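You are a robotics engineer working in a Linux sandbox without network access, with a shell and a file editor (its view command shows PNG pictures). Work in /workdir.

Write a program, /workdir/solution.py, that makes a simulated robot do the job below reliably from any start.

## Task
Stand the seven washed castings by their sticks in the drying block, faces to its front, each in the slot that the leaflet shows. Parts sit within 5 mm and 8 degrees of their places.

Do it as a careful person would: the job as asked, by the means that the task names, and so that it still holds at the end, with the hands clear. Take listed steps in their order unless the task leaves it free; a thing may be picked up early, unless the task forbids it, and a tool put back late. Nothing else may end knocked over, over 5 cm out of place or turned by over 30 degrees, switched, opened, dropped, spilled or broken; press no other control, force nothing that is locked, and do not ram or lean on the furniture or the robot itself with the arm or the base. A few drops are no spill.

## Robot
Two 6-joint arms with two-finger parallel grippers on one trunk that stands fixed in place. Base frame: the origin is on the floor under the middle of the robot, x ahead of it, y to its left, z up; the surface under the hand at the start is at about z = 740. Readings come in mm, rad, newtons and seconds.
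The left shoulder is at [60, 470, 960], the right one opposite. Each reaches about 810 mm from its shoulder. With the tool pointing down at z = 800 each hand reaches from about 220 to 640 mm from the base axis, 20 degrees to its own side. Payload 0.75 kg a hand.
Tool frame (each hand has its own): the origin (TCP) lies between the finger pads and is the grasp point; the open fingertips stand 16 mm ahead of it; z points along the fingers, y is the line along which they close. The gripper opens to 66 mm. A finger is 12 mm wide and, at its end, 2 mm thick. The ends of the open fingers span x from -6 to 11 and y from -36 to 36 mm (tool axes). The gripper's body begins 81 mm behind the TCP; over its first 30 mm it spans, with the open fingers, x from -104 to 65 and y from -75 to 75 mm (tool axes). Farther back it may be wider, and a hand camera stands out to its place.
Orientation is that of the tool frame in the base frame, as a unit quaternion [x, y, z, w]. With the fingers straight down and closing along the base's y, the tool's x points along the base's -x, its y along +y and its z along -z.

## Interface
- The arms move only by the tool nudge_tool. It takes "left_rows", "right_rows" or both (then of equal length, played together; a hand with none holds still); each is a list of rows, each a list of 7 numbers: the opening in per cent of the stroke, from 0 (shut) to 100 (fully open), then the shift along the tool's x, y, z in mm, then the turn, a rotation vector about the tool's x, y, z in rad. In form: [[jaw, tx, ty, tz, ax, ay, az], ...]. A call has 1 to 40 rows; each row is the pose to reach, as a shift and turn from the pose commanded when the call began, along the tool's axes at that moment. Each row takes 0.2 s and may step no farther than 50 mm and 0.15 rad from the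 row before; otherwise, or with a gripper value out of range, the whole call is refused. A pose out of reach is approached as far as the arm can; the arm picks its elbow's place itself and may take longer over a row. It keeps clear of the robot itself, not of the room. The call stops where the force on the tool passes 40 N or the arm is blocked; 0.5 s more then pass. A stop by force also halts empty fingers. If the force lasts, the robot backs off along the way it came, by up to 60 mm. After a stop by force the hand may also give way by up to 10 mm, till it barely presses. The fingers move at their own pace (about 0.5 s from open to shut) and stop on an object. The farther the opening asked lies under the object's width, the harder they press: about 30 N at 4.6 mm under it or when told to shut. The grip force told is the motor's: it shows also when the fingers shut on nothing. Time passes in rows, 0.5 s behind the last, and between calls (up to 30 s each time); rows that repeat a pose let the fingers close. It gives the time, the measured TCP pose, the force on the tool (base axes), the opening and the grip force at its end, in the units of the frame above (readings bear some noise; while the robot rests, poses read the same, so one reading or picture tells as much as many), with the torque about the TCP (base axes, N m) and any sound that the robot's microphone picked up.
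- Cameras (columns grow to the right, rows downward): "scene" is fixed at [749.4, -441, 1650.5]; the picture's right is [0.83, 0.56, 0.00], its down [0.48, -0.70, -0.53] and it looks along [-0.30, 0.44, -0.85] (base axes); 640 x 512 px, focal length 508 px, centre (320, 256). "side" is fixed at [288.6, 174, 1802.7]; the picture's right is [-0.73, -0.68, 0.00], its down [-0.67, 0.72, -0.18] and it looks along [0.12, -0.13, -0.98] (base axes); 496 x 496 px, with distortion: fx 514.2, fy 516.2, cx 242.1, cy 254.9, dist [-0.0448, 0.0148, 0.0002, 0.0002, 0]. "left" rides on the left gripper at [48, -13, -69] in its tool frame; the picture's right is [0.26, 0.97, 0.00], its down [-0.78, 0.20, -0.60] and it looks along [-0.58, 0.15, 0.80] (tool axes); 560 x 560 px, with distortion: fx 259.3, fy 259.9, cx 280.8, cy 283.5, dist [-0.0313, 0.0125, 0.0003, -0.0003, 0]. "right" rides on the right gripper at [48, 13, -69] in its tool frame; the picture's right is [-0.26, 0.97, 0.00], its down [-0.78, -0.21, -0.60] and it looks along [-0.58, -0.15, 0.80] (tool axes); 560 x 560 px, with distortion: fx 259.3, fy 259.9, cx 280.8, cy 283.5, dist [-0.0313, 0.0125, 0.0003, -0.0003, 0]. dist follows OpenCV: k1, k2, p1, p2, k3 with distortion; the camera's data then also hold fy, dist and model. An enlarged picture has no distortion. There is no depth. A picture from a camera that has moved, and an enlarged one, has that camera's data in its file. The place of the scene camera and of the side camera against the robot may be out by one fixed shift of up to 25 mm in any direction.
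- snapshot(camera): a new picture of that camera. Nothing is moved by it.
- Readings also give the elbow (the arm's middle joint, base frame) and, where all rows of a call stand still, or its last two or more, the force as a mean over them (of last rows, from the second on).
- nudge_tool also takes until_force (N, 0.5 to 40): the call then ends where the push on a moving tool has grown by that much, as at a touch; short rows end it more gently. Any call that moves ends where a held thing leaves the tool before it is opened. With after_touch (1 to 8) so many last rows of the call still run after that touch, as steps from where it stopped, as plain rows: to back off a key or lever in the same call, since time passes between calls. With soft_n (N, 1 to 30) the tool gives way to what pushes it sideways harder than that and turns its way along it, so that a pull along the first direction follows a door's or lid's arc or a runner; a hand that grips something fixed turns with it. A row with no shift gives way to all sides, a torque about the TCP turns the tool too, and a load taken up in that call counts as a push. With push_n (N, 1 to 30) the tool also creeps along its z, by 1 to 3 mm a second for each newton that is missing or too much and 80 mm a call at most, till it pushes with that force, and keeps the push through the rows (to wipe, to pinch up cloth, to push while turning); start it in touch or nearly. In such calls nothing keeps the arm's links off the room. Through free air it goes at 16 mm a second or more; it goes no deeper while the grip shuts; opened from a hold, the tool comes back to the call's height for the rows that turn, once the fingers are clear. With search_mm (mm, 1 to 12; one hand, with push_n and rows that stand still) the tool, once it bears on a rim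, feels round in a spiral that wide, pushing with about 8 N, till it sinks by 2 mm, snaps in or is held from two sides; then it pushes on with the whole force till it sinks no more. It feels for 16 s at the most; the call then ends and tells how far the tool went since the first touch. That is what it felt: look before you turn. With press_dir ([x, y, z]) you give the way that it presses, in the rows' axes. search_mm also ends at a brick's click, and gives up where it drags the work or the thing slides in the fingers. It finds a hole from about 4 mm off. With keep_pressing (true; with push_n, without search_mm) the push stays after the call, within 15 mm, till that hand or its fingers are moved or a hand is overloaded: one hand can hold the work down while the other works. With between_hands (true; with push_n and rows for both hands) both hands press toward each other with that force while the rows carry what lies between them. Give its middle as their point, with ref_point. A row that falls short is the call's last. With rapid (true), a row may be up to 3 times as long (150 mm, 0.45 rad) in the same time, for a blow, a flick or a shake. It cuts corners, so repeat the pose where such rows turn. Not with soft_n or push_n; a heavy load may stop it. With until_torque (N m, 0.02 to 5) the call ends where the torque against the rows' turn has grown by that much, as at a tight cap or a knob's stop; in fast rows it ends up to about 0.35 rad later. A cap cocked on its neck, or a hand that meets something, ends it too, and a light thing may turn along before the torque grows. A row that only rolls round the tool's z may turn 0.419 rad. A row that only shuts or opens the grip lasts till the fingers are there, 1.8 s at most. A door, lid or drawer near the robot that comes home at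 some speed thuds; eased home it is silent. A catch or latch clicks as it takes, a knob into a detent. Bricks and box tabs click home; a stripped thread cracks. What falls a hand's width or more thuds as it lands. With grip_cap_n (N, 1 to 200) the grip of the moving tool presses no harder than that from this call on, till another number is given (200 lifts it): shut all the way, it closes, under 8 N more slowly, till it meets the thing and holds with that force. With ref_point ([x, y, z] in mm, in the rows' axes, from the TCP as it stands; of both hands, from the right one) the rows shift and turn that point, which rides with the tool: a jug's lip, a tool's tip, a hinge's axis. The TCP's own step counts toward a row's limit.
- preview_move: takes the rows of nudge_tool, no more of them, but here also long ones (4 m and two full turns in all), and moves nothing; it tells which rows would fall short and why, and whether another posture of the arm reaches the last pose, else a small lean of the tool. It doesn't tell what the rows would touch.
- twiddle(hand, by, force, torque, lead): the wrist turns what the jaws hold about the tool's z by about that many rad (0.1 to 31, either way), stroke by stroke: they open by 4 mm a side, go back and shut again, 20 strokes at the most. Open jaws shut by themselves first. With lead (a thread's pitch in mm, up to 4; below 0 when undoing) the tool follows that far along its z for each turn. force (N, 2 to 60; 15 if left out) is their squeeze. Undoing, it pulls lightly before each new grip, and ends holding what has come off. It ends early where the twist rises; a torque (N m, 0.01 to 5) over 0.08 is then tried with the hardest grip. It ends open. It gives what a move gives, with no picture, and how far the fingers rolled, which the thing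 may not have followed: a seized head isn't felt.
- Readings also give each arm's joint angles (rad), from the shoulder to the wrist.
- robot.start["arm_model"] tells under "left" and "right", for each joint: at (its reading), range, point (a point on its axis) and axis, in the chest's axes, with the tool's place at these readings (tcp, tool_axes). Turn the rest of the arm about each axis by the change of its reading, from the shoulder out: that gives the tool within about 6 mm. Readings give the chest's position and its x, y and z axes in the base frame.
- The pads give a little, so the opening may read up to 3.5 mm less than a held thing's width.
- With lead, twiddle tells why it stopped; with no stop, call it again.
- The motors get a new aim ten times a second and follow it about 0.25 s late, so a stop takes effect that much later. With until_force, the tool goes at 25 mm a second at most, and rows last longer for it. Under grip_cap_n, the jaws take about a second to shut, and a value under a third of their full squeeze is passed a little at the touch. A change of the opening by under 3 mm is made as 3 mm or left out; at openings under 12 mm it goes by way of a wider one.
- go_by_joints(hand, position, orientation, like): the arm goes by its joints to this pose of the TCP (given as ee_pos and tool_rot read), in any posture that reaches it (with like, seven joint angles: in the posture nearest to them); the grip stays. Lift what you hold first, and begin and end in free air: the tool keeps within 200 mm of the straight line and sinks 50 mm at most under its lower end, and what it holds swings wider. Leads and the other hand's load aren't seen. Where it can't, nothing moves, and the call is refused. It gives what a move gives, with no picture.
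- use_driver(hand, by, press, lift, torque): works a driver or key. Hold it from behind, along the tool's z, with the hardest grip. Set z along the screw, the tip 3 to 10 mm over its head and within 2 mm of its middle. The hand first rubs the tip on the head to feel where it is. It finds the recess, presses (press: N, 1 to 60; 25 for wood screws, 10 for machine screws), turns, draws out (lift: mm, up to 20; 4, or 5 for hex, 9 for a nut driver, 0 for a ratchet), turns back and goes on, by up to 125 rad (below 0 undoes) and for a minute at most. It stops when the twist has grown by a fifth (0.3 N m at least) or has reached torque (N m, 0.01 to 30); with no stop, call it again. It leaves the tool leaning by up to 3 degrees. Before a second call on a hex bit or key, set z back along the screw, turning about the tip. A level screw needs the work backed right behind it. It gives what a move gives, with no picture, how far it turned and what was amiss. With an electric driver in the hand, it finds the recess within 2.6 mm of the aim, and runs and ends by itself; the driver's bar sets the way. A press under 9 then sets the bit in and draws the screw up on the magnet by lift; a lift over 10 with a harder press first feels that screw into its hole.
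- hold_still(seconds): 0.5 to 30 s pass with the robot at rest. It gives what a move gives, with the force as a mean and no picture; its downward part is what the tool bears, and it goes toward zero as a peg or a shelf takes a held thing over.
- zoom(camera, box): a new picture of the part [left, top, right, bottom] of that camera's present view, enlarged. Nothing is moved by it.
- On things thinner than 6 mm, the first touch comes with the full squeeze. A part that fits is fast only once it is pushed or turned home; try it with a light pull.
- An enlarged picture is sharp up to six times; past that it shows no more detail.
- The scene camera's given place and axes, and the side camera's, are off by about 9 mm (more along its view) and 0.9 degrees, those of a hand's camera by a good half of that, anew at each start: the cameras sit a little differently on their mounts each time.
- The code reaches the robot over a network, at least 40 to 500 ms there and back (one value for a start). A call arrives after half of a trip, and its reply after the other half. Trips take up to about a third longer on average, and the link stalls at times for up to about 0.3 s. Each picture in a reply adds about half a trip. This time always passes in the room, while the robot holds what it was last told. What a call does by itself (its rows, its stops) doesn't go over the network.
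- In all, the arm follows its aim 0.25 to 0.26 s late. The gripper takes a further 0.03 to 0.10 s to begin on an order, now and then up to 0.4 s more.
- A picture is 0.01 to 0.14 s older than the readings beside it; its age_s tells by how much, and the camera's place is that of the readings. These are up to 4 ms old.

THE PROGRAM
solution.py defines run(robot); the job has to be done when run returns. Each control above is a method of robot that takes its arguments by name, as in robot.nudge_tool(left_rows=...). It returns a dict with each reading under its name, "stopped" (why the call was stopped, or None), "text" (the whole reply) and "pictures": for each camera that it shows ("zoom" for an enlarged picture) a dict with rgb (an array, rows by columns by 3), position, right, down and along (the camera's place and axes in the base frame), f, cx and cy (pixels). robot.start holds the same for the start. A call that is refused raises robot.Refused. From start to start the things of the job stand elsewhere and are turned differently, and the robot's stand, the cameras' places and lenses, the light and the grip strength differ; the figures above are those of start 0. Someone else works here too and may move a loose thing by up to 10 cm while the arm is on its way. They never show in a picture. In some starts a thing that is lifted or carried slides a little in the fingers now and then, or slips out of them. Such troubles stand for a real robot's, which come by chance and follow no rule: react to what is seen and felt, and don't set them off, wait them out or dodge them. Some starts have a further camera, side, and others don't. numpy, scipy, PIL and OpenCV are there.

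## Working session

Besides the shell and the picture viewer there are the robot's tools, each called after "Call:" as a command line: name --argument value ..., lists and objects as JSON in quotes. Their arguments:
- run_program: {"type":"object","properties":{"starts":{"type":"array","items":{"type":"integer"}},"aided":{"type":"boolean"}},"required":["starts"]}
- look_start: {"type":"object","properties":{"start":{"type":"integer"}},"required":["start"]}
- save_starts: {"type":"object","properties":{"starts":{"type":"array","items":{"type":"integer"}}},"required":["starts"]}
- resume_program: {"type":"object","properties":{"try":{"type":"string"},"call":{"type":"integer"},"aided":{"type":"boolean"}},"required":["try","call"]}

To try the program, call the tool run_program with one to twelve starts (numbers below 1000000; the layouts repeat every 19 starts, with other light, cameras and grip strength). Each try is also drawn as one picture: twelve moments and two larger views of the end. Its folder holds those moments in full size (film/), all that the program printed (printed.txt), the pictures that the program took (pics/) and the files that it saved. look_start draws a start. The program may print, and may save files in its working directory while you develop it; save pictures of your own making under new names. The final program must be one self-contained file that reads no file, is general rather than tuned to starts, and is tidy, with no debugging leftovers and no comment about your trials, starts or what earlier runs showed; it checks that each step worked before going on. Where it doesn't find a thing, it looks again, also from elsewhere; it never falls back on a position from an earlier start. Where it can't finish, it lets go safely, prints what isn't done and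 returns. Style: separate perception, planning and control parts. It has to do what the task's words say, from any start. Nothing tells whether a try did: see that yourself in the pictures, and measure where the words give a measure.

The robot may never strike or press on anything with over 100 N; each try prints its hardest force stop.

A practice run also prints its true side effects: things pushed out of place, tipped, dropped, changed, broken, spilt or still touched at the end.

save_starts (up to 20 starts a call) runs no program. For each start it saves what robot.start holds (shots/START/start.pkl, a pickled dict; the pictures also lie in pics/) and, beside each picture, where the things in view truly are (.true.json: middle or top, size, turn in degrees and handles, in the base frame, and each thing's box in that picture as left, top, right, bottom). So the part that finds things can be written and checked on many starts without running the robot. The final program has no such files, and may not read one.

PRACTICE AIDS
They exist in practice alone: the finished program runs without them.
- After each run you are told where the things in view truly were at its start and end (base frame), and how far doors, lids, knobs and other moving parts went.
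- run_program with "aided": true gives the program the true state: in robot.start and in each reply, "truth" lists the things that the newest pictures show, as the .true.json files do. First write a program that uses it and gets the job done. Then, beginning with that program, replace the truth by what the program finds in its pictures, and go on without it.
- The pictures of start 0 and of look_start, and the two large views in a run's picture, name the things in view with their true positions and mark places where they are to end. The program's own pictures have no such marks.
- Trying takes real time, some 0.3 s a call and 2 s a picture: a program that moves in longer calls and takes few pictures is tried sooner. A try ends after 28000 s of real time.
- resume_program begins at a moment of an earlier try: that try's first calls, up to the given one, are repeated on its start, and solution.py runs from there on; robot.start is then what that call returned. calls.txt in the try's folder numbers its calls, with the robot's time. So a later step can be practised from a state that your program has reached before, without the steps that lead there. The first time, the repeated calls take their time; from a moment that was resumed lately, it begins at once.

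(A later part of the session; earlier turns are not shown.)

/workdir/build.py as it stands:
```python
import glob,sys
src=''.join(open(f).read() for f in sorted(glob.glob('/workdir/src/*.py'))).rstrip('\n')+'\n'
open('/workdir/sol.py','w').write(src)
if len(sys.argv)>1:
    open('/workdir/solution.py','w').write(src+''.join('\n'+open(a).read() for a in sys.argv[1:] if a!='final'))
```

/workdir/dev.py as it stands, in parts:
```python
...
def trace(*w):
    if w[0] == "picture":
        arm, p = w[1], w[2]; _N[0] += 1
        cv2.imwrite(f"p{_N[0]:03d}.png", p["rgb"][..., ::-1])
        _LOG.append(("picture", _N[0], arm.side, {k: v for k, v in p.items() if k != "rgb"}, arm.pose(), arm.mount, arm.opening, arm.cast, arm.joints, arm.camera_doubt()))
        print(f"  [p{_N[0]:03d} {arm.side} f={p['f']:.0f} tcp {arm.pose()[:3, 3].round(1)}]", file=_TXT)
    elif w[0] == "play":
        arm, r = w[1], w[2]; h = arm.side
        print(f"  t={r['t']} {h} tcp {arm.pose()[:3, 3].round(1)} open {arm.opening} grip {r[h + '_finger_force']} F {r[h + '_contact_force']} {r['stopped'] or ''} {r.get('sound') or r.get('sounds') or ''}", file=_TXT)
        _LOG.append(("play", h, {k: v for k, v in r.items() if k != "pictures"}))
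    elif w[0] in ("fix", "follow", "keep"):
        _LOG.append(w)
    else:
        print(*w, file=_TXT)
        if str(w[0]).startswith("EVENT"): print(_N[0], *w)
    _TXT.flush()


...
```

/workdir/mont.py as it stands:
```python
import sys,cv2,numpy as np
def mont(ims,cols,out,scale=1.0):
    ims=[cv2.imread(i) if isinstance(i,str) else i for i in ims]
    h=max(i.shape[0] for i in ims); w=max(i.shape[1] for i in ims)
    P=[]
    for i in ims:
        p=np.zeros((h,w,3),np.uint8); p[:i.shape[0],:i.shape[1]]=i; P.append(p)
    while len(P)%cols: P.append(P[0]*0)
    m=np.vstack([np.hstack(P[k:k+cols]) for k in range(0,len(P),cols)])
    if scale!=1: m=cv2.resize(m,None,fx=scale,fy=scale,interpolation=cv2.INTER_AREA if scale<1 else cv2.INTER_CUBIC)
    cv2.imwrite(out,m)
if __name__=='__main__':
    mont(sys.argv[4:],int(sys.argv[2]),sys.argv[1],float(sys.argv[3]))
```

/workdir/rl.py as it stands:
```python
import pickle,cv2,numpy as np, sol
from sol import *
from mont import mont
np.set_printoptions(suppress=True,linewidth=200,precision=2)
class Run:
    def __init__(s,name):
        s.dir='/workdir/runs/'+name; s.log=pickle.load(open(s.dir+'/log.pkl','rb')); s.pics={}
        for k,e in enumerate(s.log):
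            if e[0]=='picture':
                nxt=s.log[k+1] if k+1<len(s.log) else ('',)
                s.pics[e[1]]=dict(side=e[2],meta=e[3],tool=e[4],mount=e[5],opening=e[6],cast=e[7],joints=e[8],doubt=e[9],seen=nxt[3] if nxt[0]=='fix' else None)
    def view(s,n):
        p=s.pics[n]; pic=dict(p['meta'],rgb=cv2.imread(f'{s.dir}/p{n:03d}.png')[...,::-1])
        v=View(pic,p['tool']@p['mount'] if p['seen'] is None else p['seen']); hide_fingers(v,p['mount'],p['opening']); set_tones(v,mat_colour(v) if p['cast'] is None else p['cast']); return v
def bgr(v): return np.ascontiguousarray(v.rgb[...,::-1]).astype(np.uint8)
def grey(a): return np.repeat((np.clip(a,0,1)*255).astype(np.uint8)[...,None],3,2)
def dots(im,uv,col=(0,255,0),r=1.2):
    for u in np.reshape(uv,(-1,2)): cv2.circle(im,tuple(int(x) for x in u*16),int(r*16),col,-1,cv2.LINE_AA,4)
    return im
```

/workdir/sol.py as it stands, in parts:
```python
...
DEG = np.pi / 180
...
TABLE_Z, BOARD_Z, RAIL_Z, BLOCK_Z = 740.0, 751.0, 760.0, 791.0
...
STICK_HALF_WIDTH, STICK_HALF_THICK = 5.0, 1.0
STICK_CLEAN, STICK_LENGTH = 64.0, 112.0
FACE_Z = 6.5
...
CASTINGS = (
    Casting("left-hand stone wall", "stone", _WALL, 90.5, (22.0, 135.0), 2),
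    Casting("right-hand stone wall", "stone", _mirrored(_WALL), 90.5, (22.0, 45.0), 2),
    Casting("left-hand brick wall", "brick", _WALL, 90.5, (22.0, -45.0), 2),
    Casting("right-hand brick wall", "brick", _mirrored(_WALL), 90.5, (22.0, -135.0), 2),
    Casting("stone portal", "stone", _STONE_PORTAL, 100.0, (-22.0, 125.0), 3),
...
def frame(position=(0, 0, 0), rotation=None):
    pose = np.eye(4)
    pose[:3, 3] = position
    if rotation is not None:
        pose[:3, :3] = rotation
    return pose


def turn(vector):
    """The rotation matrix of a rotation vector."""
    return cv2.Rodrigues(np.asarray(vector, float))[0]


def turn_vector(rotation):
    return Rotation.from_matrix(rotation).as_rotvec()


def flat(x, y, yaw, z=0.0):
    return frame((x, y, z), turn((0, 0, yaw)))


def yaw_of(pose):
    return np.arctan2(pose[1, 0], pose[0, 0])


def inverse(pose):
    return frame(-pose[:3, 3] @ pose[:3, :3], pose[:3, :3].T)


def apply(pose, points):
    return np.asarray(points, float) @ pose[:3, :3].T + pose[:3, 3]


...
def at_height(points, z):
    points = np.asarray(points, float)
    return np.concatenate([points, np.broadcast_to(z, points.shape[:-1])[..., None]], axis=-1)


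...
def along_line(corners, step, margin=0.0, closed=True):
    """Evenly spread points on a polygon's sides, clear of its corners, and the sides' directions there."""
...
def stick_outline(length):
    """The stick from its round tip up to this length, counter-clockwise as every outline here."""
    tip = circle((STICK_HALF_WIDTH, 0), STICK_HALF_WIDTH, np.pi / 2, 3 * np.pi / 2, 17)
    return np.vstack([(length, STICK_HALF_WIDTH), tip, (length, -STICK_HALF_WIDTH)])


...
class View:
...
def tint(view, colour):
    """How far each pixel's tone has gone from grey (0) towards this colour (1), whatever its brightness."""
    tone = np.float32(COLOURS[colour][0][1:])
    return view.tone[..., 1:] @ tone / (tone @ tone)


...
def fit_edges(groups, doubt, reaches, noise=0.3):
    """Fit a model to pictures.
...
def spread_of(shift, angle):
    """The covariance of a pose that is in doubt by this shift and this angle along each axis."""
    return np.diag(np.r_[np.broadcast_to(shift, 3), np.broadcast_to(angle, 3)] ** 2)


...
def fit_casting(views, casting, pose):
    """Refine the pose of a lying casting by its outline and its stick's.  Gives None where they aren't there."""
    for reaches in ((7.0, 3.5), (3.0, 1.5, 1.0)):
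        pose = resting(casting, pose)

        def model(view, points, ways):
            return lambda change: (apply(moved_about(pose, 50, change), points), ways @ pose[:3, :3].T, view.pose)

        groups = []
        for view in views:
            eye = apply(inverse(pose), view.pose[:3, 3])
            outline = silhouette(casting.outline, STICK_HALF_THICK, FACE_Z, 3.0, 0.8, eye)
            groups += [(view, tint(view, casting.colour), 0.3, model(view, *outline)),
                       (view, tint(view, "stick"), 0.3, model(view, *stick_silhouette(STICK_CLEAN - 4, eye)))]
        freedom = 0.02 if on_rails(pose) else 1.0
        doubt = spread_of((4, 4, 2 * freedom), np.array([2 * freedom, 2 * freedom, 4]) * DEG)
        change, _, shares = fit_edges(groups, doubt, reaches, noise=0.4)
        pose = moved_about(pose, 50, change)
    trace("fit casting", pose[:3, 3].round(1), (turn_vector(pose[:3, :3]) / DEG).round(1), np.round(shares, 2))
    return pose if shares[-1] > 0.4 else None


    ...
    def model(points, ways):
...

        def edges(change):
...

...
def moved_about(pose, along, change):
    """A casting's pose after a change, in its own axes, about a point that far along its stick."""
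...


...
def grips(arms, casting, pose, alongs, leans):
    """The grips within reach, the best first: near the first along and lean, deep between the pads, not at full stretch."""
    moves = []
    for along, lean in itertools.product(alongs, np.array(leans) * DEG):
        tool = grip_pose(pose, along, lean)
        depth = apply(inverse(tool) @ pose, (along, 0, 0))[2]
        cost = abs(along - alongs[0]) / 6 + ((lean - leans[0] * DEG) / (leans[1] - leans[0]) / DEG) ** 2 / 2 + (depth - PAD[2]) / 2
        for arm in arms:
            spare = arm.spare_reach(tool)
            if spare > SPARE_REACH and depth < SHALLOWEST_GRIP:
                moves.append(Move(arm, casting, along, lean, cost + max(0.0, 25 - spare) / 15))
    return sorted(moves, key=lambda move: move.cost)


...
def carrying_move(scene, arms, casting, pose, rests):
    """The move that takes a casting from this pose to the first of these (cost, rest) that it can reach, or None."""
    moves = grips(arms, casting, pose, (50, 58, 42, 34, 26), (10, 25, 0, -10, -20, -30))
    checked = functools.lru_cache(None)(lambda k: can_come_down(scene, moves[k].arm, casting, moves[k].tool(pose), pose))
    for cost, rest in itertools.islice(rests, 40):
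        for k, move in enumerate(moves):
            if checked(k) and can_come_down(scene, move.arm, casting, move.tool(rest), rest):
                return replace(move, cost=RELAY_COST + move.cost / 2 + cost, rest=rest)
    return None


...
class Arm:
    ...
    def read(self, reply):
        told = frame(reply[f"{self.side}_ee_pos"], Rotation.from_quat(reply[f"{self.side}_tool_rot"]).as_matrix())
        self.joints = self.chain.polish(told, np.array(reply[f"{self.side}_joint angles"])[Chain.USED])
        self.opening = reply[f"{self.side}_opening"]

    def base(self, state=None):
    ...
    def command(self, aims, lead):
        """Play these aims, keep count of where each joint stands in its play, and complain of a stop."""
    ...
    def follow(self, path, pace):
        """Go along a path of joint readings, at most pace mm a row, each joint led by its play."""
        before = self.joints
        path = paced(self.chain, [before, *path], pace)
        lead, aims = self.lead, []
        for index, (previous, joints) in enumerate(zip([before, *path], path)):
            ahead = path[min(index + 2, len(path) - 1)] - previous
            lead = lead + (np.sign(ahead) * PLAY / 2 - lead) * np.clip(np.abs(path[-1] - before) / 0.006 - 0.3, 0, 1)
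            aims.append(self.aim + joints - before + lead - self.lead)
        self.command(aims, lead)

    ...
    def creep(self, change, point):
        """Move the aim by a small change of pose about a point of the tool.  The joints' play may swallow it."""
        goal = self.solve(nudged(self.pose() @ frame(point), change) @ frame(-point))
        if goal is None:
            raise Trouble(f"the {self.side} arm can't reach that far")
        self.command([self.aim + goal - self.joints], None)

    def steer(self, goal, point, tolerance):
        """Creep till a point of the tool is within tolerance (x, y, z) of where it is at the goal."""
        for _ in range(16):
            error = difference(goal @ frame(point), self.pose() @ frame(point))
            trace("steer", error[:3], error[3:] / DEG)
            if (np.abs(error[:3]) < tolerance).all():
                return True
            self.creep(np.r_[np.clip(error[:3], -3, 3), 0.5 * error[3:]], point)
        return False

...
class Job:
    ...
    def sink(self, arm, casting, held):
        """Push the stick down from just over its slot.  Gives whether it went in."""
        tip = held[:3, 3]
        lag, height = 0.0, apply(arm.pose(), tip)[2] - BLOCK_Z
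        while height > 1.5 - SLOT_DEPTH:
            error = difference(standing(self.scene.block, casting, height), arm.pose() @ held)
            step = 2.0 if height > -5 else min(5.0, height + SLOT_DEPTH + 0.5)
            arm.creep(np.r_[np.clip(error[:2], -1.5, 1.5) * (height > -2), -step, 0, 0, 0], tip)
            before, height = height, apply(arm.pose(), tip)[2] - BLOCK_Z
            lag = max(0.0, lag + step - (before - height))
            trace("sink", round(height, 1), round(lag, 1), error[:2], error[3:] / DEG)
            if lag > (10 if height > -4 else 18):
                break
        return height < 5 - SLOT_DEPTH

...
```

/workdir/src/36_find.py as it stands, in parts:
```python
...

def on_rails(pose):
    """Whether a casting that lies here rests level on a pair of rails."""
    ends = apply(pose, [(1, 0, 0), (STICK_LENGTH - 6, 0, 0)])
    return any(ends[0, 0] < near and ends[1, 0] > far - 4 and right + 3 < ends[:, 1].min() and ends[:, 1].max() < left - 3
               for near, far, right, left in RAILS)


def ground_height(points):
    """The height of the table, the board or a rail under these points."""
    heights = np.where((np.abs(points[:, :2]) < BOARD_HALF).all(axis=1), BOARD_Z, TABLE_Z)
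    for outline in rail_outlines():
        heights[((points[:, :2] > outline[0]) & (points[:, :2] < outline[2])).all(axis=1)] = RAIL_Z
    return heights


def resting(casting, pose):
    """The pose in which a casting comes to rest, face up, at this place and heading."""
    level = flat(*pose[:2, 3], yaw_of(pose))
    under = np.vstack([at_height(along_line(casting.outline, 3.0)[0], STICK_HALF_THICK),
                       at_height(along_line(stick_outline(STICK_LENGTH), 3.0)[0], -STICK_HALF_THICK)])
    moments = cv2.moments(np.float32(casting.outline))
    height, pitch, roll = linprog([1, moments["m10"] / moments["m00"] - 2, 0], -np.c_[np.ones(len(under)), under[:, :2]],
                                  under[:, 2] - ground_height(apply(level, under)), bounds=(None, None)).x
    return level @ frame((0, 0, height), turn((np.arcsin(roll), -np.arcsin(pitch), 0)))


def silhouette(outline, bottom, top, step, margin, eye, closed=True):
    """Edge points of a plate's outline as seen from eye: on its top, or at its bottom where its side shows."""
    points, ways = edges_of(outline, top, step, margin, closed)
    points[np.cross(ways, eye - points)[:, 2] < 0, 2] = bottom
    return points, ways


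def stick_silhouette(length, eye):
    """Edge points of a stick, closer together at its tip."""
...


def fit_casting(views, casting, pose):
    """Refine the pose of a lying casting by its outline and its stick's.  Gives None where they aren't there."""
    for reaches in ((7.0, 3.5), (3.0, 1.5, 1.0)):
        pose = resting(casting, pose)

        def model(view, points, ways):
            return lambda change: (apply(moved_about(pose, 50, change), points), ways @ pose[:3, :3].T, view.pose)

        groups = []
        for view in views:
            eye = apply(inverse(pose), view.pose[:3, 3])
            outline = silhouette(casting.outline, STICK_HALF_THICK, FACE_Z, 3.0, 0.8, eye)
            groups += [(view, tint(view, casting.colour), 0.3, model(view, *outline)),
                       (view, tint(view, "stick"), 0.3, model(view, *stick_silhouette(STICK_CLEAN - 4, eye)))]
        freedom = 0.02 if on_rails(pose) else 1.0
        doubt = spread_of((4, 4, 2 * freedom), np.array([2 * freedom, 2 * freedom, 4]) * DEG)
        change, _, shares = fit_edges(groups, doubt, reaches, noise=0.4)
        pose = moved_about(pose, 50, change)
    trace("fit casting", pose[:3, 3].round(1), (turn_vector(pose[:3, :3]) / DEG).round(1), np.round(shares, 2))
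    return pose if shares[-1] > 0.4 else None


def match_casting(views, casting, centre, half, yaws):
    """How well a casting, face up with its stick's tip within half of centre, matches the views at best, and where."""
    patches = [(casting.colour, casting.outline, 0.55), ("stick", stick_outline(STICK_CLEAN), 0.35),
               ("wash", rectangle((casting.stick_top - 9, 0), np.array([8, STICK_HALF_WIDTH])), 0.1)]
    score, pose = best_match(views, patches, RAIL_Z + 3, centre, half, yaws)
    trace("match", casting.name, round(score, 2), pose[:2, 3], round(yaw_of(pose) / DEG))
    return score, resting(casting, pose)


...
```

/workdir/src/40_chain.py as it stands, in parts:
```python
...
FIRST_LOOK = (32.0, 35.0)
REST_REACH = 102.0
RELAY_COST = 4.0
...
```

View /workdir/v/m.png

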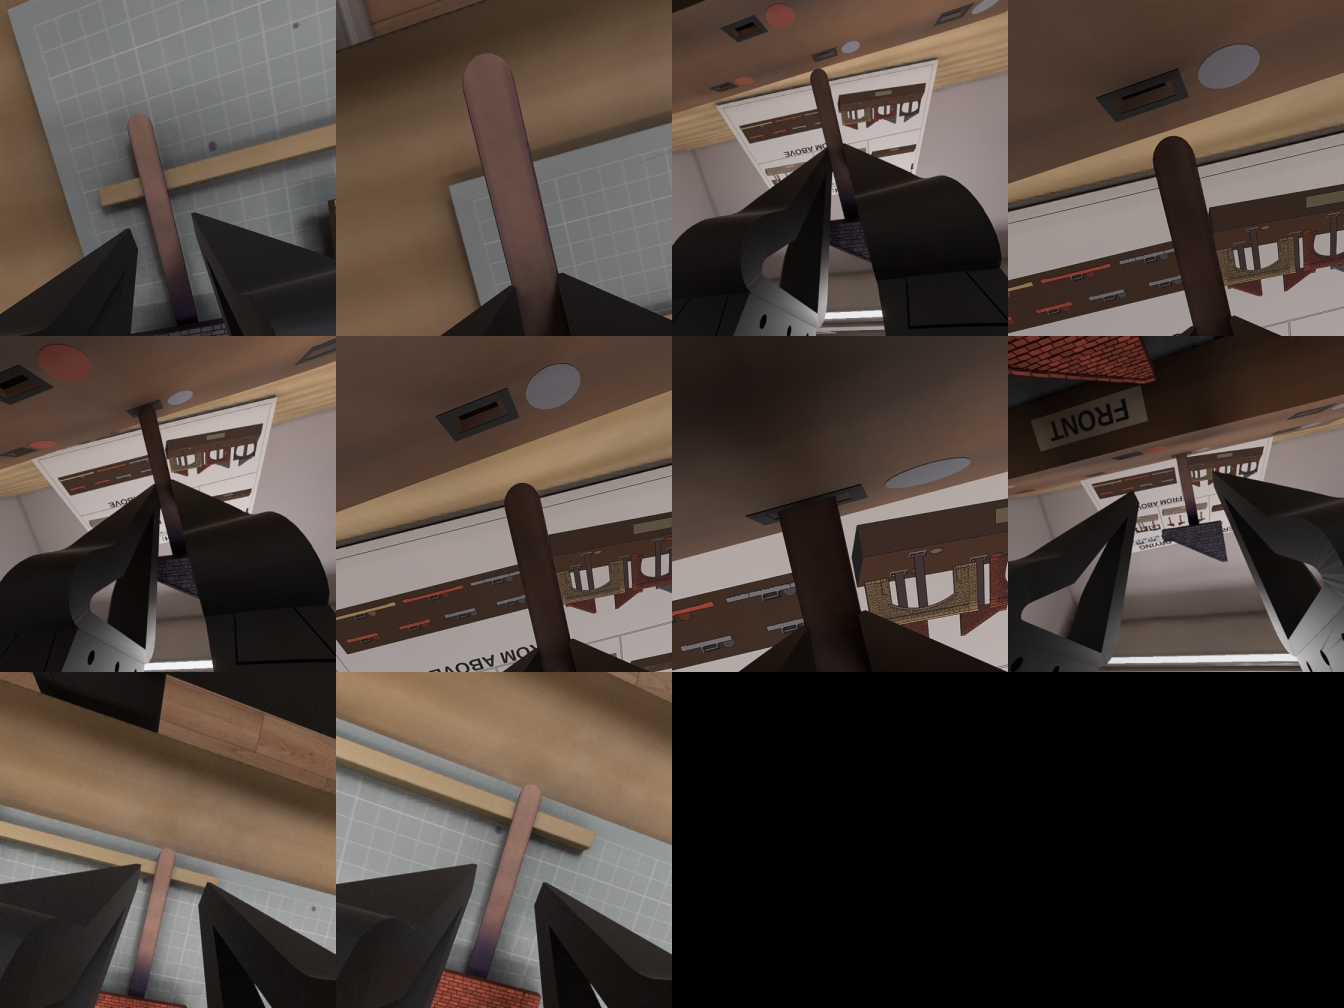

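```bash
cd /workdir && python - <<'E'
def sub(p,a,b,n=1):
    s=open(p).read(); assert a in s,(p,a); open(p,'w').write(s.replace(a,b,n))
sub('dev.py','''k != "pictures"}))''','''k != "pictures"}, arm.aim, arm.joints, arm.lead))''')
sub('dev.py','''open {arm.opening} grip {r[h + '_finger_force']} F {r[h + '_contact_force']}''','''o {arm.opening} F {r[h + '_contact_force']} e {(1e3 * (arm.joints - arm.aim)).round().astype(int)}''')
sub('src/36_find.py','''(view, tint(view, "stick"), 0.3, model(''','''(view, view.tone * np.float32([0.15, 1, 1]), 0.07, model(''')
sub('src/60_arm.py','''        self.opening = reply[f"{self.side}_opening"]
''','''        self.opening, self.force = reply[f"{self.side}_opening"], np.array(reply[f"{self.side}_contact_force"])
''')
sub('src/60_arm.py','''self.command([self.aim + goal - self.joints], None)''','''self.command([self.aim + goal - self.joints] * 2, None)''')
sub('src/60_arm.py','''        self.command(aims, lead)''','''        self.command(aims + aims[-1:], lead)''')
sub('src/70_job.py','''            if lag > (10 if height > -4 else 18):
                break
''','''            if arm.force[2] > (7 if height > -4 else 12):
                break
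        arm.creep(np.r_[0, 0, max(0.0, arm.force[2] - 2) / 0.6, 0, 0, 0], tip)
''')
sub('src/70_job.py','for _ in range(16):\n            if not','for _ in range(12):\n            if not')
sub('src/50_plan.py',"cost = abs(along - alongs[0]) / 6 +","cost = ((along - alongs[0]) / (alongs[1] - alongs[0])) ** 2 +")
sub('src/50_plan.py',"moves = grips(arms, casting, pose, (50, 58, 42, 34, 26),","moves = grips(arms, casting, pose, (50, 34, 58, 42, 26),")
E
python build.py dev.py && cat > t1.py <<'E'
from rl import *
import sol
sol.trace=lambda *w: print('  ',*w)
TIPS=[(-113,-85),(-57,-405),(-113,125),(-113,20),(-57,395),(-57,265),(-57,-277)]
for name in ('011_start4','009_start1','009_start2'):
  R=Run(name); cnt=0
  for n,p in R.pics.items():
    if abs(p['meta']['f']-425)<12 and cnt<7:
        k=np.argmin([abs(t[1]-p['tool'][1,3]) for t in TIPS]); cnt+=1
        print(name,n,k,end=''); fit_casting([R.view(n)],CASTINGS[k],flat(TIPS[k][0]+2,TIPS[k][1]-2,.03,761))
E
python t1.py
```

```text
011_start4 19 1   fit casting [ -56.8 -405.1  761. ] [-0. -0.  0.] [0.58 1.  ]
011_start4 20 1   fit casting [ -56.7 -405.   761. ] [-0.  -0.  -0.1] [0.51 1.  ]
011_start4 28 2   fit casting [-106.1  123.7  793. ] [-3.1 19.6  0.7] [0.56 0.45]
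011_start4 29 2   fit casting [-105.6  125.2  799.4] [-5.2 23.4 -1.6] [0.83 0.25]
011_start4 42 2   fit casting [-102.8  122.3  792.1] [-3.  19.7  2.1] [0.   0.75]
011_start4 43 2   fit casting [-105.5  124.8  799.4] [-5.3 23.4 -1.5] [0.75 0.26]
011_start4 56 2   fit casting [-102.7  122.7  792. ] [-3.  19.7  2. ] [0.   0.78]
009_start1 19 4   fit casting [-56.8 394.9 761. ] [-0.   0.   0.1] [0.11 1.  ]
009_start1 20 4   fit casting [-56.7 394.9 761. ] [-0.   0.   0.1] [0.19 1.  ]
009_start1 26 1   fit casting [ -56.6 -405.1  761. ] [-0.   0.  -0.1] [0.83 1.  ]
009_start1 27 1   fit casting [ -56.7 -405.   761. ] [ 0.   0.  -0.1] [0.51 1.  ]
009_start1 33 5   fit casting [-56.7 265.  761. ] [0.  0.  0.2] [0.37 1.  ]
009_start1 34 5   fit casting [-56.7 264.9 761. ] [0.  0.  0.3] [0.22 1.  ]
009_start1 40 6   fit casting [ -56.7 -277.   761. ] [ 0.  -0.  -0.2] [0.49 1.  ]
009_start2 19 4   fit casting [-56.8 394.9 761. ] [-0.   0.  -0.1] [0. 1.]
009_start2 20 4   fit casting [-56.7 395.  761. ] [-0.   0.   0.1] [0.19 1.  ]
009_start2 26 1   fit casting [ -56.7 -405.   761. ] [-0. -0.  0.] [0.78 0.99]
009_start2 27 1   fit casting [ -56.7 -405.   761. ] [-0.  -0.  -0.1] [0.26 1.  ]
009_start2 33 5   fit casting [-56.7 265.  761. ] [0.  0.  0.1] [0.32 1.  ]
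009_start2 34 5   fit casting [-56.6 265.  761. ] [0.  0.  0.2] [0.42 1.  ]
009_start2 40 6   fit casting [ -56.7 -276.9  761. ] [-0.   0.  -0.2] [0.49 0.99]
```

```bash
cd /workdir && python - <<'E'
def sub(p,a,b,n=1):
    s=open(p).read(); assert a in s,(p,a); open(p,'w').write(s.replace(a,b,n))
p='src/36_find.py'
s=open(p).read()
i,j=s.index('def on_rails'),s.index('def ground_height')
s=s[:i]+s[j:]
i,j=s.index('def resting'),s.index('def silhouette')
s=s[:i]+'''def resting(casting, pose, shift=0.0):
    """The pose of a casting that lies face up here, tilted as it would come to rest that much farther along its stick."""
    level = flat(*pose[:2, 3], yaw_of(pose))
    under = np.vstack([at_height(along_line(casting.outline, 3.0)[0], STICK_HALF_THICK),
                       at_height(along_line(stick_outline(STICK_LENGTH), 3.0)[0], -STICK_HALF_THICK)])
    moments = cv2.moments(np.float32(casting.outline))
    balance = 0.88 * moments["m10"] / moments["m00"] + 0.12 * STICK_LENGTH / 2
    height, pitch, roll = linprog([1, balance, 0], -np.c_[np.ones(len(under)), under[:, :2]],
                                  under[:, 2] - ground_height(apply(level, under + (shift, 0, 0))), bounds=(None, None)).x
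    return level @ frame((0, 0, height), turn((np.arctan(roll), -np.arctan(pitch), 0)))


def tilt_of(pose):
    return np.arccos(np.clip(pose[2, 2], -1, 1))


'''+s[j:]
i,j=s.index('def fit_casting'),s.index('def match_casting')
s=s[:i]+'''def fit_lying(views, casting, pose, reaches):
    """Fit a lying casting's outline and its stick's to the views.  Gives its pose and the shares of both that fit."""
    def model(view, points, ways):
        return lambda change: (apply(moved_about(pose, 50, change), points), ways @ pose[:3, :3].T, view.pose)

    groups = []
    for view in views:
        eye = apply(inverse(pose), view.pose[:3, 3])
        outline = silhouette(casting.outline, STICK_HALF_THICK, FACE_Z, 3.0, 0.8, eye)
        groups += [(view, tint(view, casting.colour), 0.3, model(view, *outline)),
                   (view, view.tone * np.float32([0.15, 1, 1]), 0.07, model(view, *stick_silhouette(STICK_CLEAN - 4, eye)))]
    freedom = 0.03 if tilt_of(pose) < 0.2 * DEG and abs(pose[2, 3] - RAIL_Z) < 2 else 1.5
    doubt = spread_of((4, 4, freedom), np.array([freedom, freedom, 4]) * DEG)
    change, _, shares = fit_edges(groups, doubt, reaches, noise=0.25)
    return moved_about(pose, 50, change), np.reshape(shares, (-1, 2)).mean(axis=0)


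def fit_casting(views, casting, pose):
    """Refine the pose of a lying casting, trying each way in which it may rest there.  None if it isn't there."""
    for reaches in ((7.0, 3.5, 2.0), (3.0, 1.5, 0.8)):
        starts = []
        for shift in (0, -5, 5):
            start = resting(casting, pose, shift)
            if all(abs(tilt_of(start) - tilt_of(other)) > 2 * DEG for other in starts):
                starts.append(start)
        fits = [fit_lying(views, casting, start, reaches) for start in starts]
        pose, shares = max(fits, key=lambda fit: fit[1] @ (0.3, 1))
    trace("fit casting", pose[:3, 3].round(1), (turn_vector(pose[:3, :3]) / DEG).round(1), [np.round(f[1], 2) for f in fits])
    return pose if shares[1] > 0.55 else None


'''+s[j:]
open(p,'w').write(s)
sub('src/40_chain.py','REST_REACH = 102.0','REST_REACH = 104.0')
sub('src/36_find.py','return score, resting(casting, pose)','return score, resting(casting, pose, -3)')
E
python build.py dev.py; python t1.py | head -9
```

```text
011_start4 19 1   fit casting [ -56.8 -405.1  761. ] [-0. -0. -0.] [array([0.13, 1.  ])]
011_start4 20 1   fit casting [ -56.8 -405.   761. ] [-0.  -0.  -0.1] [array([0., 1.])]
011_start4 28 2   fit casting [-111.5  125.3  761. ] [ 0.  0. -0.] [array([1.  , 0.78]), array([0.  , 0.51])]
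011_start4 29 2   fit casting [-112.4  125.1  761. ] [-0.   0.  -0.4] [array([0.9 , 0.67]), array([0.  , 0.46])]
011_start4 42 2   fit casting [-111.1  124.8  761. ] [ 0.  -0.  -0.1] [array([0.83, 0.8 ]), array([0.  , 0.52])]
011_start4 43 2   fit casting [-112.2  125.   761. ] [-0.   0.  -0.3] [array([0.88, 0.67]), array([0.79, 0.5 ])]
011_start4 56 2   fit casting [-111.4  125.1  761. ] [ 0.   0.  -0.1] [array([1. , 0.8]), array([0.  , 0.52])]
009_start1 19 4   fit casting [-56.8 395.  761. ] [-0.  0.  0.] [array([0.05, 1.  ])]
009_start1 20 4   fit casting [-56.8 395.  761. ] [-0.  0.  0.] [array([0.11, 1.  ])]
```

Call:
run_program --starts '[4,1,2]'

```text
start 4: the program ran to its end; ended at 699 s after 378 calls; force stops 0; side effects: none; picture: runs/012_start4/film.png
truly, at the start (base frame, mm): drying block middle [443.0, -5.0, 771.0], turned -90.0 degrees; washed stone portal middle [379.0, 390.0, 764.0], turned -90.0 degrees; washed brick portal middle [376.0, 260.0, 764.0], turned -90.0 degrees; washed bridge face middle [376.0, -282.0, 764.0], turned -90.0 degrees; washed left-hand stone wall middle [327.0, -87.0, 764.0], turned -90.0 degrees; washed right-hand stone wall middle [383.0, -413.0, 764.0], turned -90.0 degrees; washed left-hand brick wall middle [327.0, 123.0, 764.0], turned -90.0 degrees; washed right-hand brick wall middle [327.0, 12.0, 764.0], turned -90.0 degrees; long work board middle [375.0, -5.0, 750.0], turned -90.0 degrees
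truly, at the end (base frame, mm): drying block middle [443.0, -5.0, 771.0], turned -90.0 degrees; washed stone portal middle [379.0, 390.0, 764.0], turned -90.0 degrees; washed brick portal middle [376.0, 260.0, 764.0], turned -90.0 degrees; washed bridge face middle [376.0, -282.0, 764.0], turned -90.0 degrees; washed left-hand stone wall middle [327.0, -87.0, 764.0], turned -90.0 degrees; washed right-hand stone wall middle [383.0, -413.0, 764.0], turned -90.0 degrees; washed left-hand brick wall middle [461.0, -47.0, 831.0], turned -91.0 degrees; washed right-hand brick wall middle [327.0, 12.0, 764.0], turned -90.0 degrees; yellow plug middle [341.0, 608.0, 746.0], turned -91.0 degrees; red plug middle [293.0, 625.0, 746.0], turned -91.0 degrees; blue plug middle [341.0, 642.0, 746.0], turned -91.0 degrees; red lead middle [571.0, 624.0, 742.0]; white lead middle [571.0, 658.0, 742.0]; yellow lead middle [619.0, 607.0, 742.0]; blue lead middle [619.0, 641.0, 742.0]; green lead middle [571.0, 692.0, 742.0]
26 EVENT the right arm can't reach that far
39 EVENT the right arm can't reach that far
52 EVENT the right arm can't reach that far
65 EVENT the right arm can't reach that far
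78 EVENT the right arm can't reach that far
91 EVENT the right arm can't reach that far
104 EVENT the right arm can't reach that far
117 EVENT the right arm can't reach that far
130 EVENT the right arm can't reach that far
143 EVENT the right arm can't reach that far
156 EVENT the right arm can't reach that far
Not done: the left-hand stone wall doesn't stand in its slot.
Not done: the right-hand stone wall doesn't stand in its slot.
Not done: the right-hand brick wall doesn't stand in its slot.
Not done: the stone portal doesn't stand in its slot.
Not done: the brick portal doesn't stand in its slot.
Not done: the bridge face doesn't stand in its slot.

start 1: the program ran to its end; ended at 650 s after 348 calls; force stops 0; side effects: none; picture: runs/012_start1/film.png
truly, at the start (base frame, mm): drying block middle [493.0, -55.0, 771.0], turned -90.0 degrees; washed stone portal middle [429.0, 340.0, 764.0], turned -90.0 degrees; washed brick portal middle [426.0, 210.0, 764.0], turned -90.0 degrees; washed bridge face middle [426.0, -332.0, 764.0], turned -90.0 degrees; washed left-hand stone wall middle [377.0, -137.0, 764.0], turned -90.0 degrees; washed right-hand stone wall middle [433.0, -463.0, 764.0], turned -90.0 degrees; washed left-hand brick wall middle [377.0, 73.0, 764.0], turned -90.0 degrees; washed right-hand brick wall middle [377.0, -38.0, 764.0], turned -90.0 degrees; long work board middle [425.0, -55.0, 750.0], turned -90.0 degrees
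truly, at the end (base frame, mm): drying block middle [493.0, -55.0, 771.0], turned -90.0 degrees; washed stone portal middle [429.0, 340.0, 764.0], turned -90.0 degrees; washed brick portal middle [426.0, 210.0, 764.0], turned -90.0 degrees; washed bridge face middle [426.0, -332.0, 764.0], turned -90.0 degrees; washed left-hand stone wall middle [377.0, -137.0, 764.0], turned -90.0 degrees; washed right-hand stone wall middle [433.0, -463.0, 764.0], turned -90.0 degrees; washed left-hand brick wall middle [377.0, 73.0, 764.0], turned -90.0 degrees; washed right-hand brick wall middle [377.0, -38.0, 764.0], turned -90.0 degrees; red lead middle [621.0, 574.0, 742.0]; white lead middle [621.0, 608.0, 742.0]; long work board middle [425.0, -55.0, 750.0], turned -90.0 degrees; yellow lead middle [669.0, 557.0, 742.0]; green lead middle [621.0, 642.0, 742.0]; blue lead middle [669.0, 591.0, 742.0]
19 EVENT the right arm can't reach that far
32 EVENT the right arm can't reach that far
45 EVENT the right arm can't reach that far
58 EVENT the right arm can't reach that far
71 EVENT the right arm can't reach that far
84 EVENT the right arm can't reach that far
97 EVENT the right arm can't reach that far
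110 EVENT the right arm can't reach that far
123 EVENT the right arm can't reach that far
136 EVENT the right arm can't reach that far
149 EVENT the right arm can't reach that far
162 EVENT the right arm can't reach that far
Not done: the left-hand stone wall doesn't stand in its slot.
Not done: the right-hand stone wall doesn't stand in its slot.
Not done: the left-hand brick wall doesn't stand in its slot.
Not done: the right-hand brick wall doesn't stand in its slot.
Not done: the stone portal doesn't stand in its slot.
Not done: the brick portal doesn't stand in its slot.
Not done: the bridge face doesn't stand in its slot.

start 2: the program ran to its end; ended at 215 s after 148 calls; force stops 0; side effects: washed wall is still touched; picture: runs/012_start2/film.png
truly, at the start (base frame, mm): drying block middle [443.0, -55.0, 771.0], turned -90.0 degrees; washed stone portal middle [378.0, 340.0, 764.0], turned -90.0 degrees; washed brick portal middle [376.0, 210.0, 764.0], turned -90.0 degrees; washed bridge face middle [376.0, -332.0, 764.0], turned -90.0 degrees; washed left-hand stone wall middle [327.0, -137.0, 764.0], turned -90.0 degrees; washed right-hand stone wall middle [383.0, -463.0, 764.0], turned -90.0 degrees; washed left-hand brick wall middle [327.0, 73.0, 764.0], turned -90.0 degrees; washed right-hand brick wall middle [327.0, -38.0, 764.0], turned -90.0 degrees; long work board middle [375.0, -55.0, 750.0], turned -90.0 degrees; drying leaflet middle [656.0, -99.0, 873.0], turned -78.0 degrees
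truly, at the end (base frame, mm): drying block middle [443.0, -55.0, 771.0], turned -90.0 degrees; washed stone portal middle [378.0, 340.0, 764.0], turned -90.0 degrees; washed brick portal middle [376.0, 210.0, 764.0], turned -90.0 degrees; washed bridge face middle [376.0, -332.0, 764.0], turned -90.0 degrees; washed left-hand stone wall middle [327.0, -137.0, 764.0], turned -90.0 degrees; washed right-hand stone wall middle [383.0, -463.0, 764.0], turned -90.0 degrees; washed left-hand brick wall middle [327.0, 73.0, 764.0], turned -90.0 degrees; washed right-hand brick wall middle [359.0, -406.0, 969.0], turned -90.0 degrees; yellow plug middle [340.0, 558.0, 746.0], turned -91.0 degrees; red plug middle [292.0, 575.0, 746.0], turned -91.0 degrees; red lead middle [571.0, 574.0, 742.0]; white lead middle [571.0, 608.0, 742.0]; yellow lead middle [619.0, 557.0, 742.0]; green lead middle [571.0, 642.0, 742.0]; blue lead middle [619.0, 591.0, 742.0]; long work board middle [375.0, -55.0, 750.0], turned -90.0 degrees
20 EVENT the right-hand brick wall isn't where it was
37 EVENT stall
39 EVENT stall
41 EVENT stall
43 EVENT the right-hand brick wall has moved in the fingers
Not done: the left-hand stone wall doesn't stand in its slot.
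Not done: the right-hand stone wall doesn't stand in its slot.
Not done: the left-hand brick wall doesn't stand in its slot.
Not done: the right-hand brick wall doesn't stand in its slot.
Not done: the stone portal doesn't stand in its slot.
Not done: the brick portal doesn't stand in its slot.
Not done: the bridge face doesn't stand in its slot.
```

```bash
cd /workdir && cat > lg.sh <<'E'
#!/bin/bash
# lg.sh run from to : log between pictures
sed -n "/\[p$(printf %03d $2) /,/\[p$(printf %03d $3) /p" runs/$1/log.txt | cut -c1-${4:-140}
E
chmod +x lg.sh; ./lg.sh 012_start1 18 20 | grep -v match; echo; ./lg.sh 012_start2 19 20;  grep -A1 p020 runs/012_start2/log.txt|tail -1; grep -B1 EVENT runs/012_start2/log.txt | head -2; ./lg.sh 012_start2 33 39 | grep -v '^  t=' | awk 'NR<45'; python mont.py v/m.png 4 0.6 runs/012_start2/p0{19,20,36,37,38,39,42,43}.png
```

```text
  [p018 right f=259 tcp [-50.1 -82.6 941.8]]
  t=49.7 right tcp [ -87.  -346.3  972.9] o 66.0 F [5.0, 2.2, 0.3] e [13 23  1  0  0 13]  
block shares [0.9  1.   0.97 0.88 0.92 0.98 1.   1.   1.   0.94 1.   0.98 0.99]
block [68.23  0.07] 0.05125361454715724
MOVE 3 right 50 21 None
  t=64.6 right tcp [-105.6   19.9  873.6] o 23.7 F [-4.8, -7.2, -0.2] e [  0   0  23  -6 -11  -5]  
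  t=66.8 right tcp [-67.8  18.7 813. ] o 23.7 F [-6.0, -6.2, 0.8] e [ 0  9 11  2  6 -2]  
  [p019 right f=419 tcp [-67.7  18.4 813. ]]
learn right [-1.09  2.97  0.42 -0.4  -0.45  0.07] 1 [2.28 1.2  0.45 0.4  0.9  0.1 ]
fit casting [-110.6   20.9  773.3] [-1.8  8.5 -0.6] [array([0.35, 0.87]), array([0.95, 0.87])]
EVENT the right arm can't reach that far
  t=68.3 right tcp [-67.8  20.9 813.9] o 23.7 F [-5.3, -4.4, 0.3] e [ 0  9 10  1  6 -1]  
  t=70.3 right tcp [-69.   18.4 846.9] o 23.7 F [-1.0, 0.4, -2.7] e [ -1  47  24  -1 -11  -3]  
  t=75.0 right tcp [ -86.8 -344.4  975. ] o 23.7 F [4.5, 0.6, 0.0] e [  9  23  12  -1 -15  13]  
  t=77.0 left tcp [-48.5 375.4 937. ] o 66.0 F [-4.3, 2.0, -0.7] e [-4  4 10  0 -7 -4]  
  [p020 left f=475 tcp [-48.4 375.4 937.2]]

  [p019 right f=419 tcp [-66.9  18.4 813.3]]
learn right [-1.09  2.24 -0.04 -0.52 -0.35  0.1 ] 1 [2.06 1.08 0.43 0.38 0.83 0.1 ]
fit casting [-109.6   22.   773.6] [-2.   9.6 -1.1] [array([0.13, 0.77]), array([0.51, 0.8 ])]
  t=69.0 right tcp [-54.9  21.9 787.7] o 24.2 F [1.8, 3.1, 1.2] e [ 1 10  7 -4 -2 -4]  
  [p020 right f=419 tcp [-54.7  22.4 786.9]]
fit casting [-112.6   20.1  761. ] [-0. -0.  1.] [array([0.26, 0.48]), array([0.26, 0.19])]
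fit casting [-112.6   20.1  761. ] [-0. -0.  1.] [array([0.26, 0.48]), array([0.26, 0.19])]
EVENT the right-hand brick wall isn't where it was
  [p033 right f=419 tcp [-66.4  21.5 812.9]]
learn right [-1.99  2.11 -0.43 -0.53 -0.67  0.06] 1 [2.   0.99 0.45 0.35 0.81 0.1 ]
fit casting [-112.4   20.3  761. ] [-0. -0.  0.] [array([0.51, 0.78]), array([0.51, 0.55])]
  [p034 right f=419 tcp [-58.1  18.5 783.8]]
learn right [ 1.56  0.63 -0.52 -0.36  0.54  0.03] 1 [2.17 0.85 0.33 0.37 1.11 0.12]
fit casting [-112.3   20.3  761. ] [-0. -0. -0.] [array([0.45, 0.73]), array([0.38, 0.46])]
steer [-1.53  0.47 -1.44] [-0.18  0.27  0.08]
steer [-2.04 -0.33 -0.44] [-0.18  0.27  0.08]
steer [-1.07 -1.19 -0.01] [-0.23  0.38 -0.15]
steer [-0.67 -1.59  0.29] [-0.23  0.39 -0.15]
steer [2.09 0.73 2.53] [ 0.16 -0.2   0.  ]
steer [2.91 1.68 2.04] [ 0.5  -0.53 -0.08]
steer [ 1.5   1.47 -0.03] [ 0.36 -0.42 -0.17]
steer [-0.43 -0.39 -1.52] [ 0.05 -0.08  0.02]
steer [-0.51 -0.61 -1.64] [-0.09 -0.2  -0.07]
steer [-0.71 -0.71 -1.54] [-0.09 -0.2  -0.07]
steer [-2.05 -0.75  2.12] [-0.27  0.52  0.22]
steer [-0.32  1.69  4.4 ] [0.21 0.16 0.23]
steer [0.37 1.4  4.41] [0.21 0.16 0.23]
steer [1.19 1.46 1.  ] [ 0.39 -0.3  -0.05]
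steer [-0.56 -1.26 -2.59] [ 0.03  0.05 -0.09]
steer [-0.66 -1.36 -2.69] [ 0.03  0.05 -0.1 ]
  [p035 right f=695 tcp [-107.1   22.1  880.6]]
held [-2.67  0.31  0.24  0.24 -3.06 -0.31] [0.83 0.98]
  [p036 right f=259 tcp [  46. -134.  892.]]
held [ 0.21 -0.12 -0.62  0.14  0.75 -0.08] [0.76 0.67]
block marks [ 4.3 -6.4 -2.2] 1.2314117
block shares [1.   0.82 0.97]
learn right [ 3.95 -3.18 -0.65 -0.76  0.41 -1.07] 6 [0.39 0.99 0.45 0.22 0.19 0.32]
  [p037 right f=571 tcp [  80.6 -132.2  859.9]]
held [ 0.39 -0.11 -0.33  0.66  0.91 -0.19] [0.79 0.98]
block marks [-5.01  1.3   2.55] 1.7016443
block shares [1. 1. 1.]
learn right [ 0.44  0.77  0.09 -0.1   0.2  -0.29] 1 [0.39 0.94 0.63 0.27 0.25 0.45]
steer [ 0.86 -3.3  -5.21] [-0.21 -0.92 -0.86]
steer [-1.2  -1.86 -3.05] [-0.17 -0.64 -0.51]
steer [-3.46 -0.   -2.52] [-0.2   0.17 -0.02]
steer [-0.93 -1.31 -0.85] [-0.45  0.36 -0.05]
steer [-0.15 -0.28  0.29] [-0.3   0.37 -0.1 ]
sink 2.1 0.8 [-0.15 -0.28] [-0.3   0.37 -0.1 ]
sink -0.1 0.5 [0.4  0.33] [-0.46  0.39 -0.07]
sink -1.9 0.7 [0.45 0.6 ] [-0.46  0.41 -0.08]
sink -2.1 2.6 [0.72 1.33] [-0.3   0.43 -0.12]
sink -2.3 4.3 [0.57 1.33] [-0.04  0.41 -0.1 ]
```

View /workdir/v/m.png

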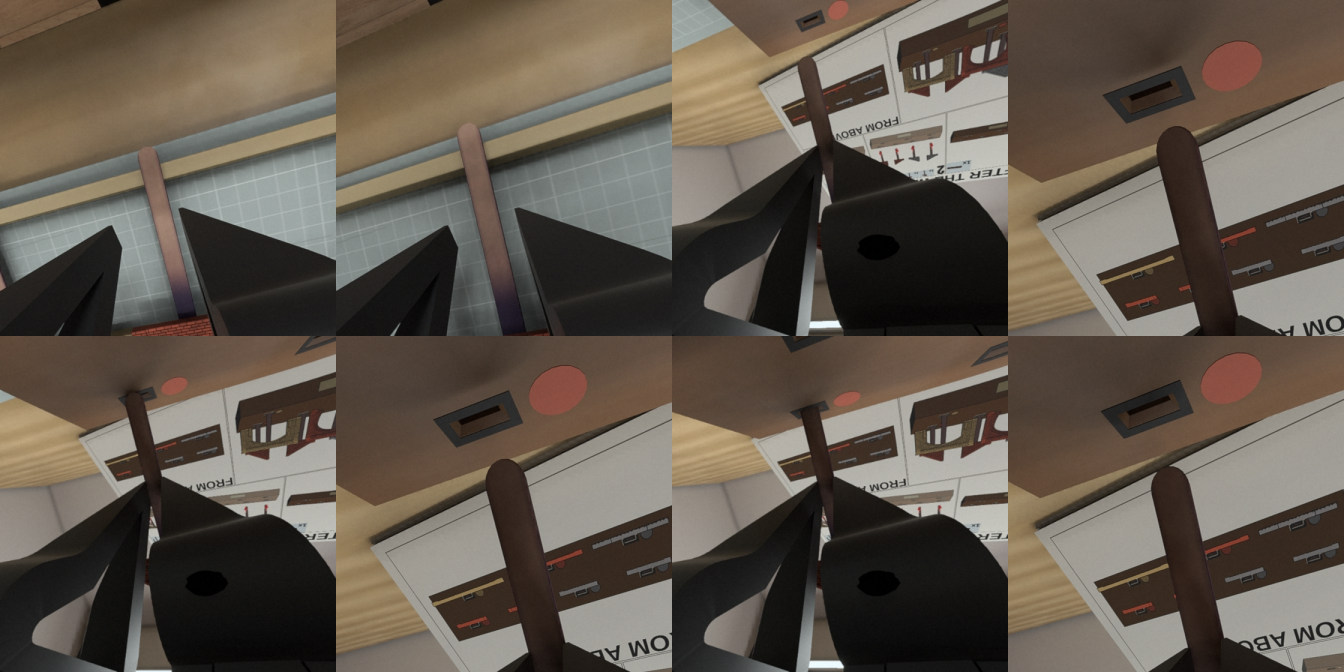

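```bash
cd /workdir && cat > t2.py <<'E'
from rl import *
import sys
R=Run(sys.argv[1]); a,b=int(sys.argv[2]),int(sys.argv[3]); on=False; prev=None
for e in R.log:
    if e[0]=='picture': on=a<=e[1]<b
    if e[0]=='play':
        aim,q=e[3],e[4]
        if on and prev is not None: print(' | '.join(f'{1e3*x:5.0f}{1e3*y:5.0f}{1e3*z:4.0f}' for x,y,z in zip(aim-prev[0],q-prev[1],q-aim)),e[2][e[1]+'_contact_force'][2])
        prev=(aim,q)
E
echo "daim dq e"; python t2.py 012_start2 34 38
```

```text
daim dq e
    2   -2  -1 |    29   30   4 |   -16  -15  21 |   -12   -4  -0 |   -16  -20  -6 |    -3   -8  -0 1.2
    2    0  -3 |     3    5   6 |    -0   -7  14 |     1   -0  -2 |    -1    2  -4 |     1    1  -0 1.7
    2    3  -2 |    -2    1   9 |     7   -0   6 |     2   -1  -4 |    -2   -2  -3 |     0   -1  -2 1.7
   -0    1  -1 |    -3    1  13 |     8   -1  -2 |     2    0  -6 |    -1   -1  -3 |    -0    1  -1 1.4
   -1   -0   1 |    -4    0  18 |     8   11   1 |     1    5  -3 |    -0   -0  -3 |    -1    0   1 0.6
   -2   -0   3 |     0    2  19 |   -11   -3   9 |    -2   -0  -1 |     8   10  -1 |     1    2   1 0.2
   -2   -2   3 |     2   -2  14 |   -14   -4  19 |    -2   -1  -1 |     5    4  -3 |     1   -2  -2 0.9
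   -0   -1   3 |     4   -0  10 |    -8   -7  20 |    -1   -0  -1 |    -0   -2  -4 |     1    3  -1 0.5
    0   -1   2 |     0    1  11 |     5   -2  13 |     0    2   2 |    -6    1   3 |    -2   -3  -2 1.7
    1   -0   1 |    -1    1  13 |     7   -2   5 |    -1   -0   3 |    -7    1  11 |    -0    0  -1 1.2
    1    0   0 |    -2   -1  14 |     9   11   7 |    -1   -5  -1 |    -8  -22  -4 |    -1    1   0 0.7
    2   -0  -1 |    -6    1  22 |     7    8   8 |     2   -0  -3 |     4    1  -7 |     0    1   0 1.4
    2    1  -2 |    -1   -1  22 |    -9    1  18 |     2    0  -4 |     9   -1 -17 |     2    1  -1 0.2
    0    0  -2 |    -0   -0  22 |   -10   -9  19 |     1    2  -4 |    10   18  -9 |     1   -0  -2 -0.5
   -0    1  -1 |     2   -2  19 |    -8  -12  15 |    -0   -1  -5 |     2    4  -6 |     1    2  -1 0.3
   -1   -0  -0 |    -0    0  19 |    11   -1   3 |     1   -0  -6 |    -9    1   4 |    -4    0   3 0.3
   -1   -1  -1 |    -1    0  21 |    12    0  -8 |     1    2  -5 |   -10   -6   8 |    -4   -3   4 1.1
    0    1  -0 |     0   -0  20 |     0    3  -5 |     0   -1  -6 |     0   -2   6 |     0    0   4 0.3
   -0   -0  -1 |   -48  -16  53 |    -1    2  -3 |    -2    0  -4 |    42   35  -0 |    19   12  -4 -2.2
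   80   80  -1 |  -261 -263  50 |   140  142  -1 |    20   20  -4 |    68   67  -2 |   104  103  -5 -1.9
   12   17   3 |  -305 -357  -1 |   973  971  -2 | -2084-2070  11 |  -640 -644  -6 |  1505 1501  -9 2.1
  -68  -70   1 |   127  129   1 |   -89  -76  11 |  -127 -130   8 |   -39  -41  -8 |    74   75  -7 2.4
   -1   -1   1 |    11    9  -1 |     5   -3   4 |   -13   -4  17 |    14    9 -13 |    21    9 -19 1.9
    3   -1  -4 |     8    9  -0 |     7    0  -3 |   -10  -12  15 |    13   17  -9 |    20   19 -20 1.5
    7    8  -3 |     4    4   0 |     5    5  -3 |     1   -6   8 |     5    8  -6 |     8   18 -10 1.6
    0    1  -2 |    -1    1   2 |     3    4  -2 |     3   -4   2 |    -1    2  -4 |    -3    4  -3 1.1
   -0   -0  -2 |     5    2  -1 |     1    4   2 |    -5   -6   1 |     2    1  -4 |     8   11   0 1.7
   -0   -0  -2 |     7    6  -2 |    -2    1   5 |    -4   -6  -2 |     1    2  -3 |     6    9   4 1.3
   -0   -0  -2 |     7    5  -4 |    -4    2  10 |    -3   -5  -4 |     1    2  -2 |     5    5   4 4.9
    1    1  -2 |     9    2 -12 |    -7   -3  14 |    -1    5   2 |     1    1  -1 |     2   -8  -6 6.4
    0    2  -0 |     6    4 -13 |    -1   -5  10 |    -4    2   9 |     2    4   1 |     7   -2 -15 9.1
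   -0   -0  -0 |   -35   -7  15 |     2    0   8 |    27   17  -1 |    -8   -8   1 |   -41  -30  -3 1.8
```

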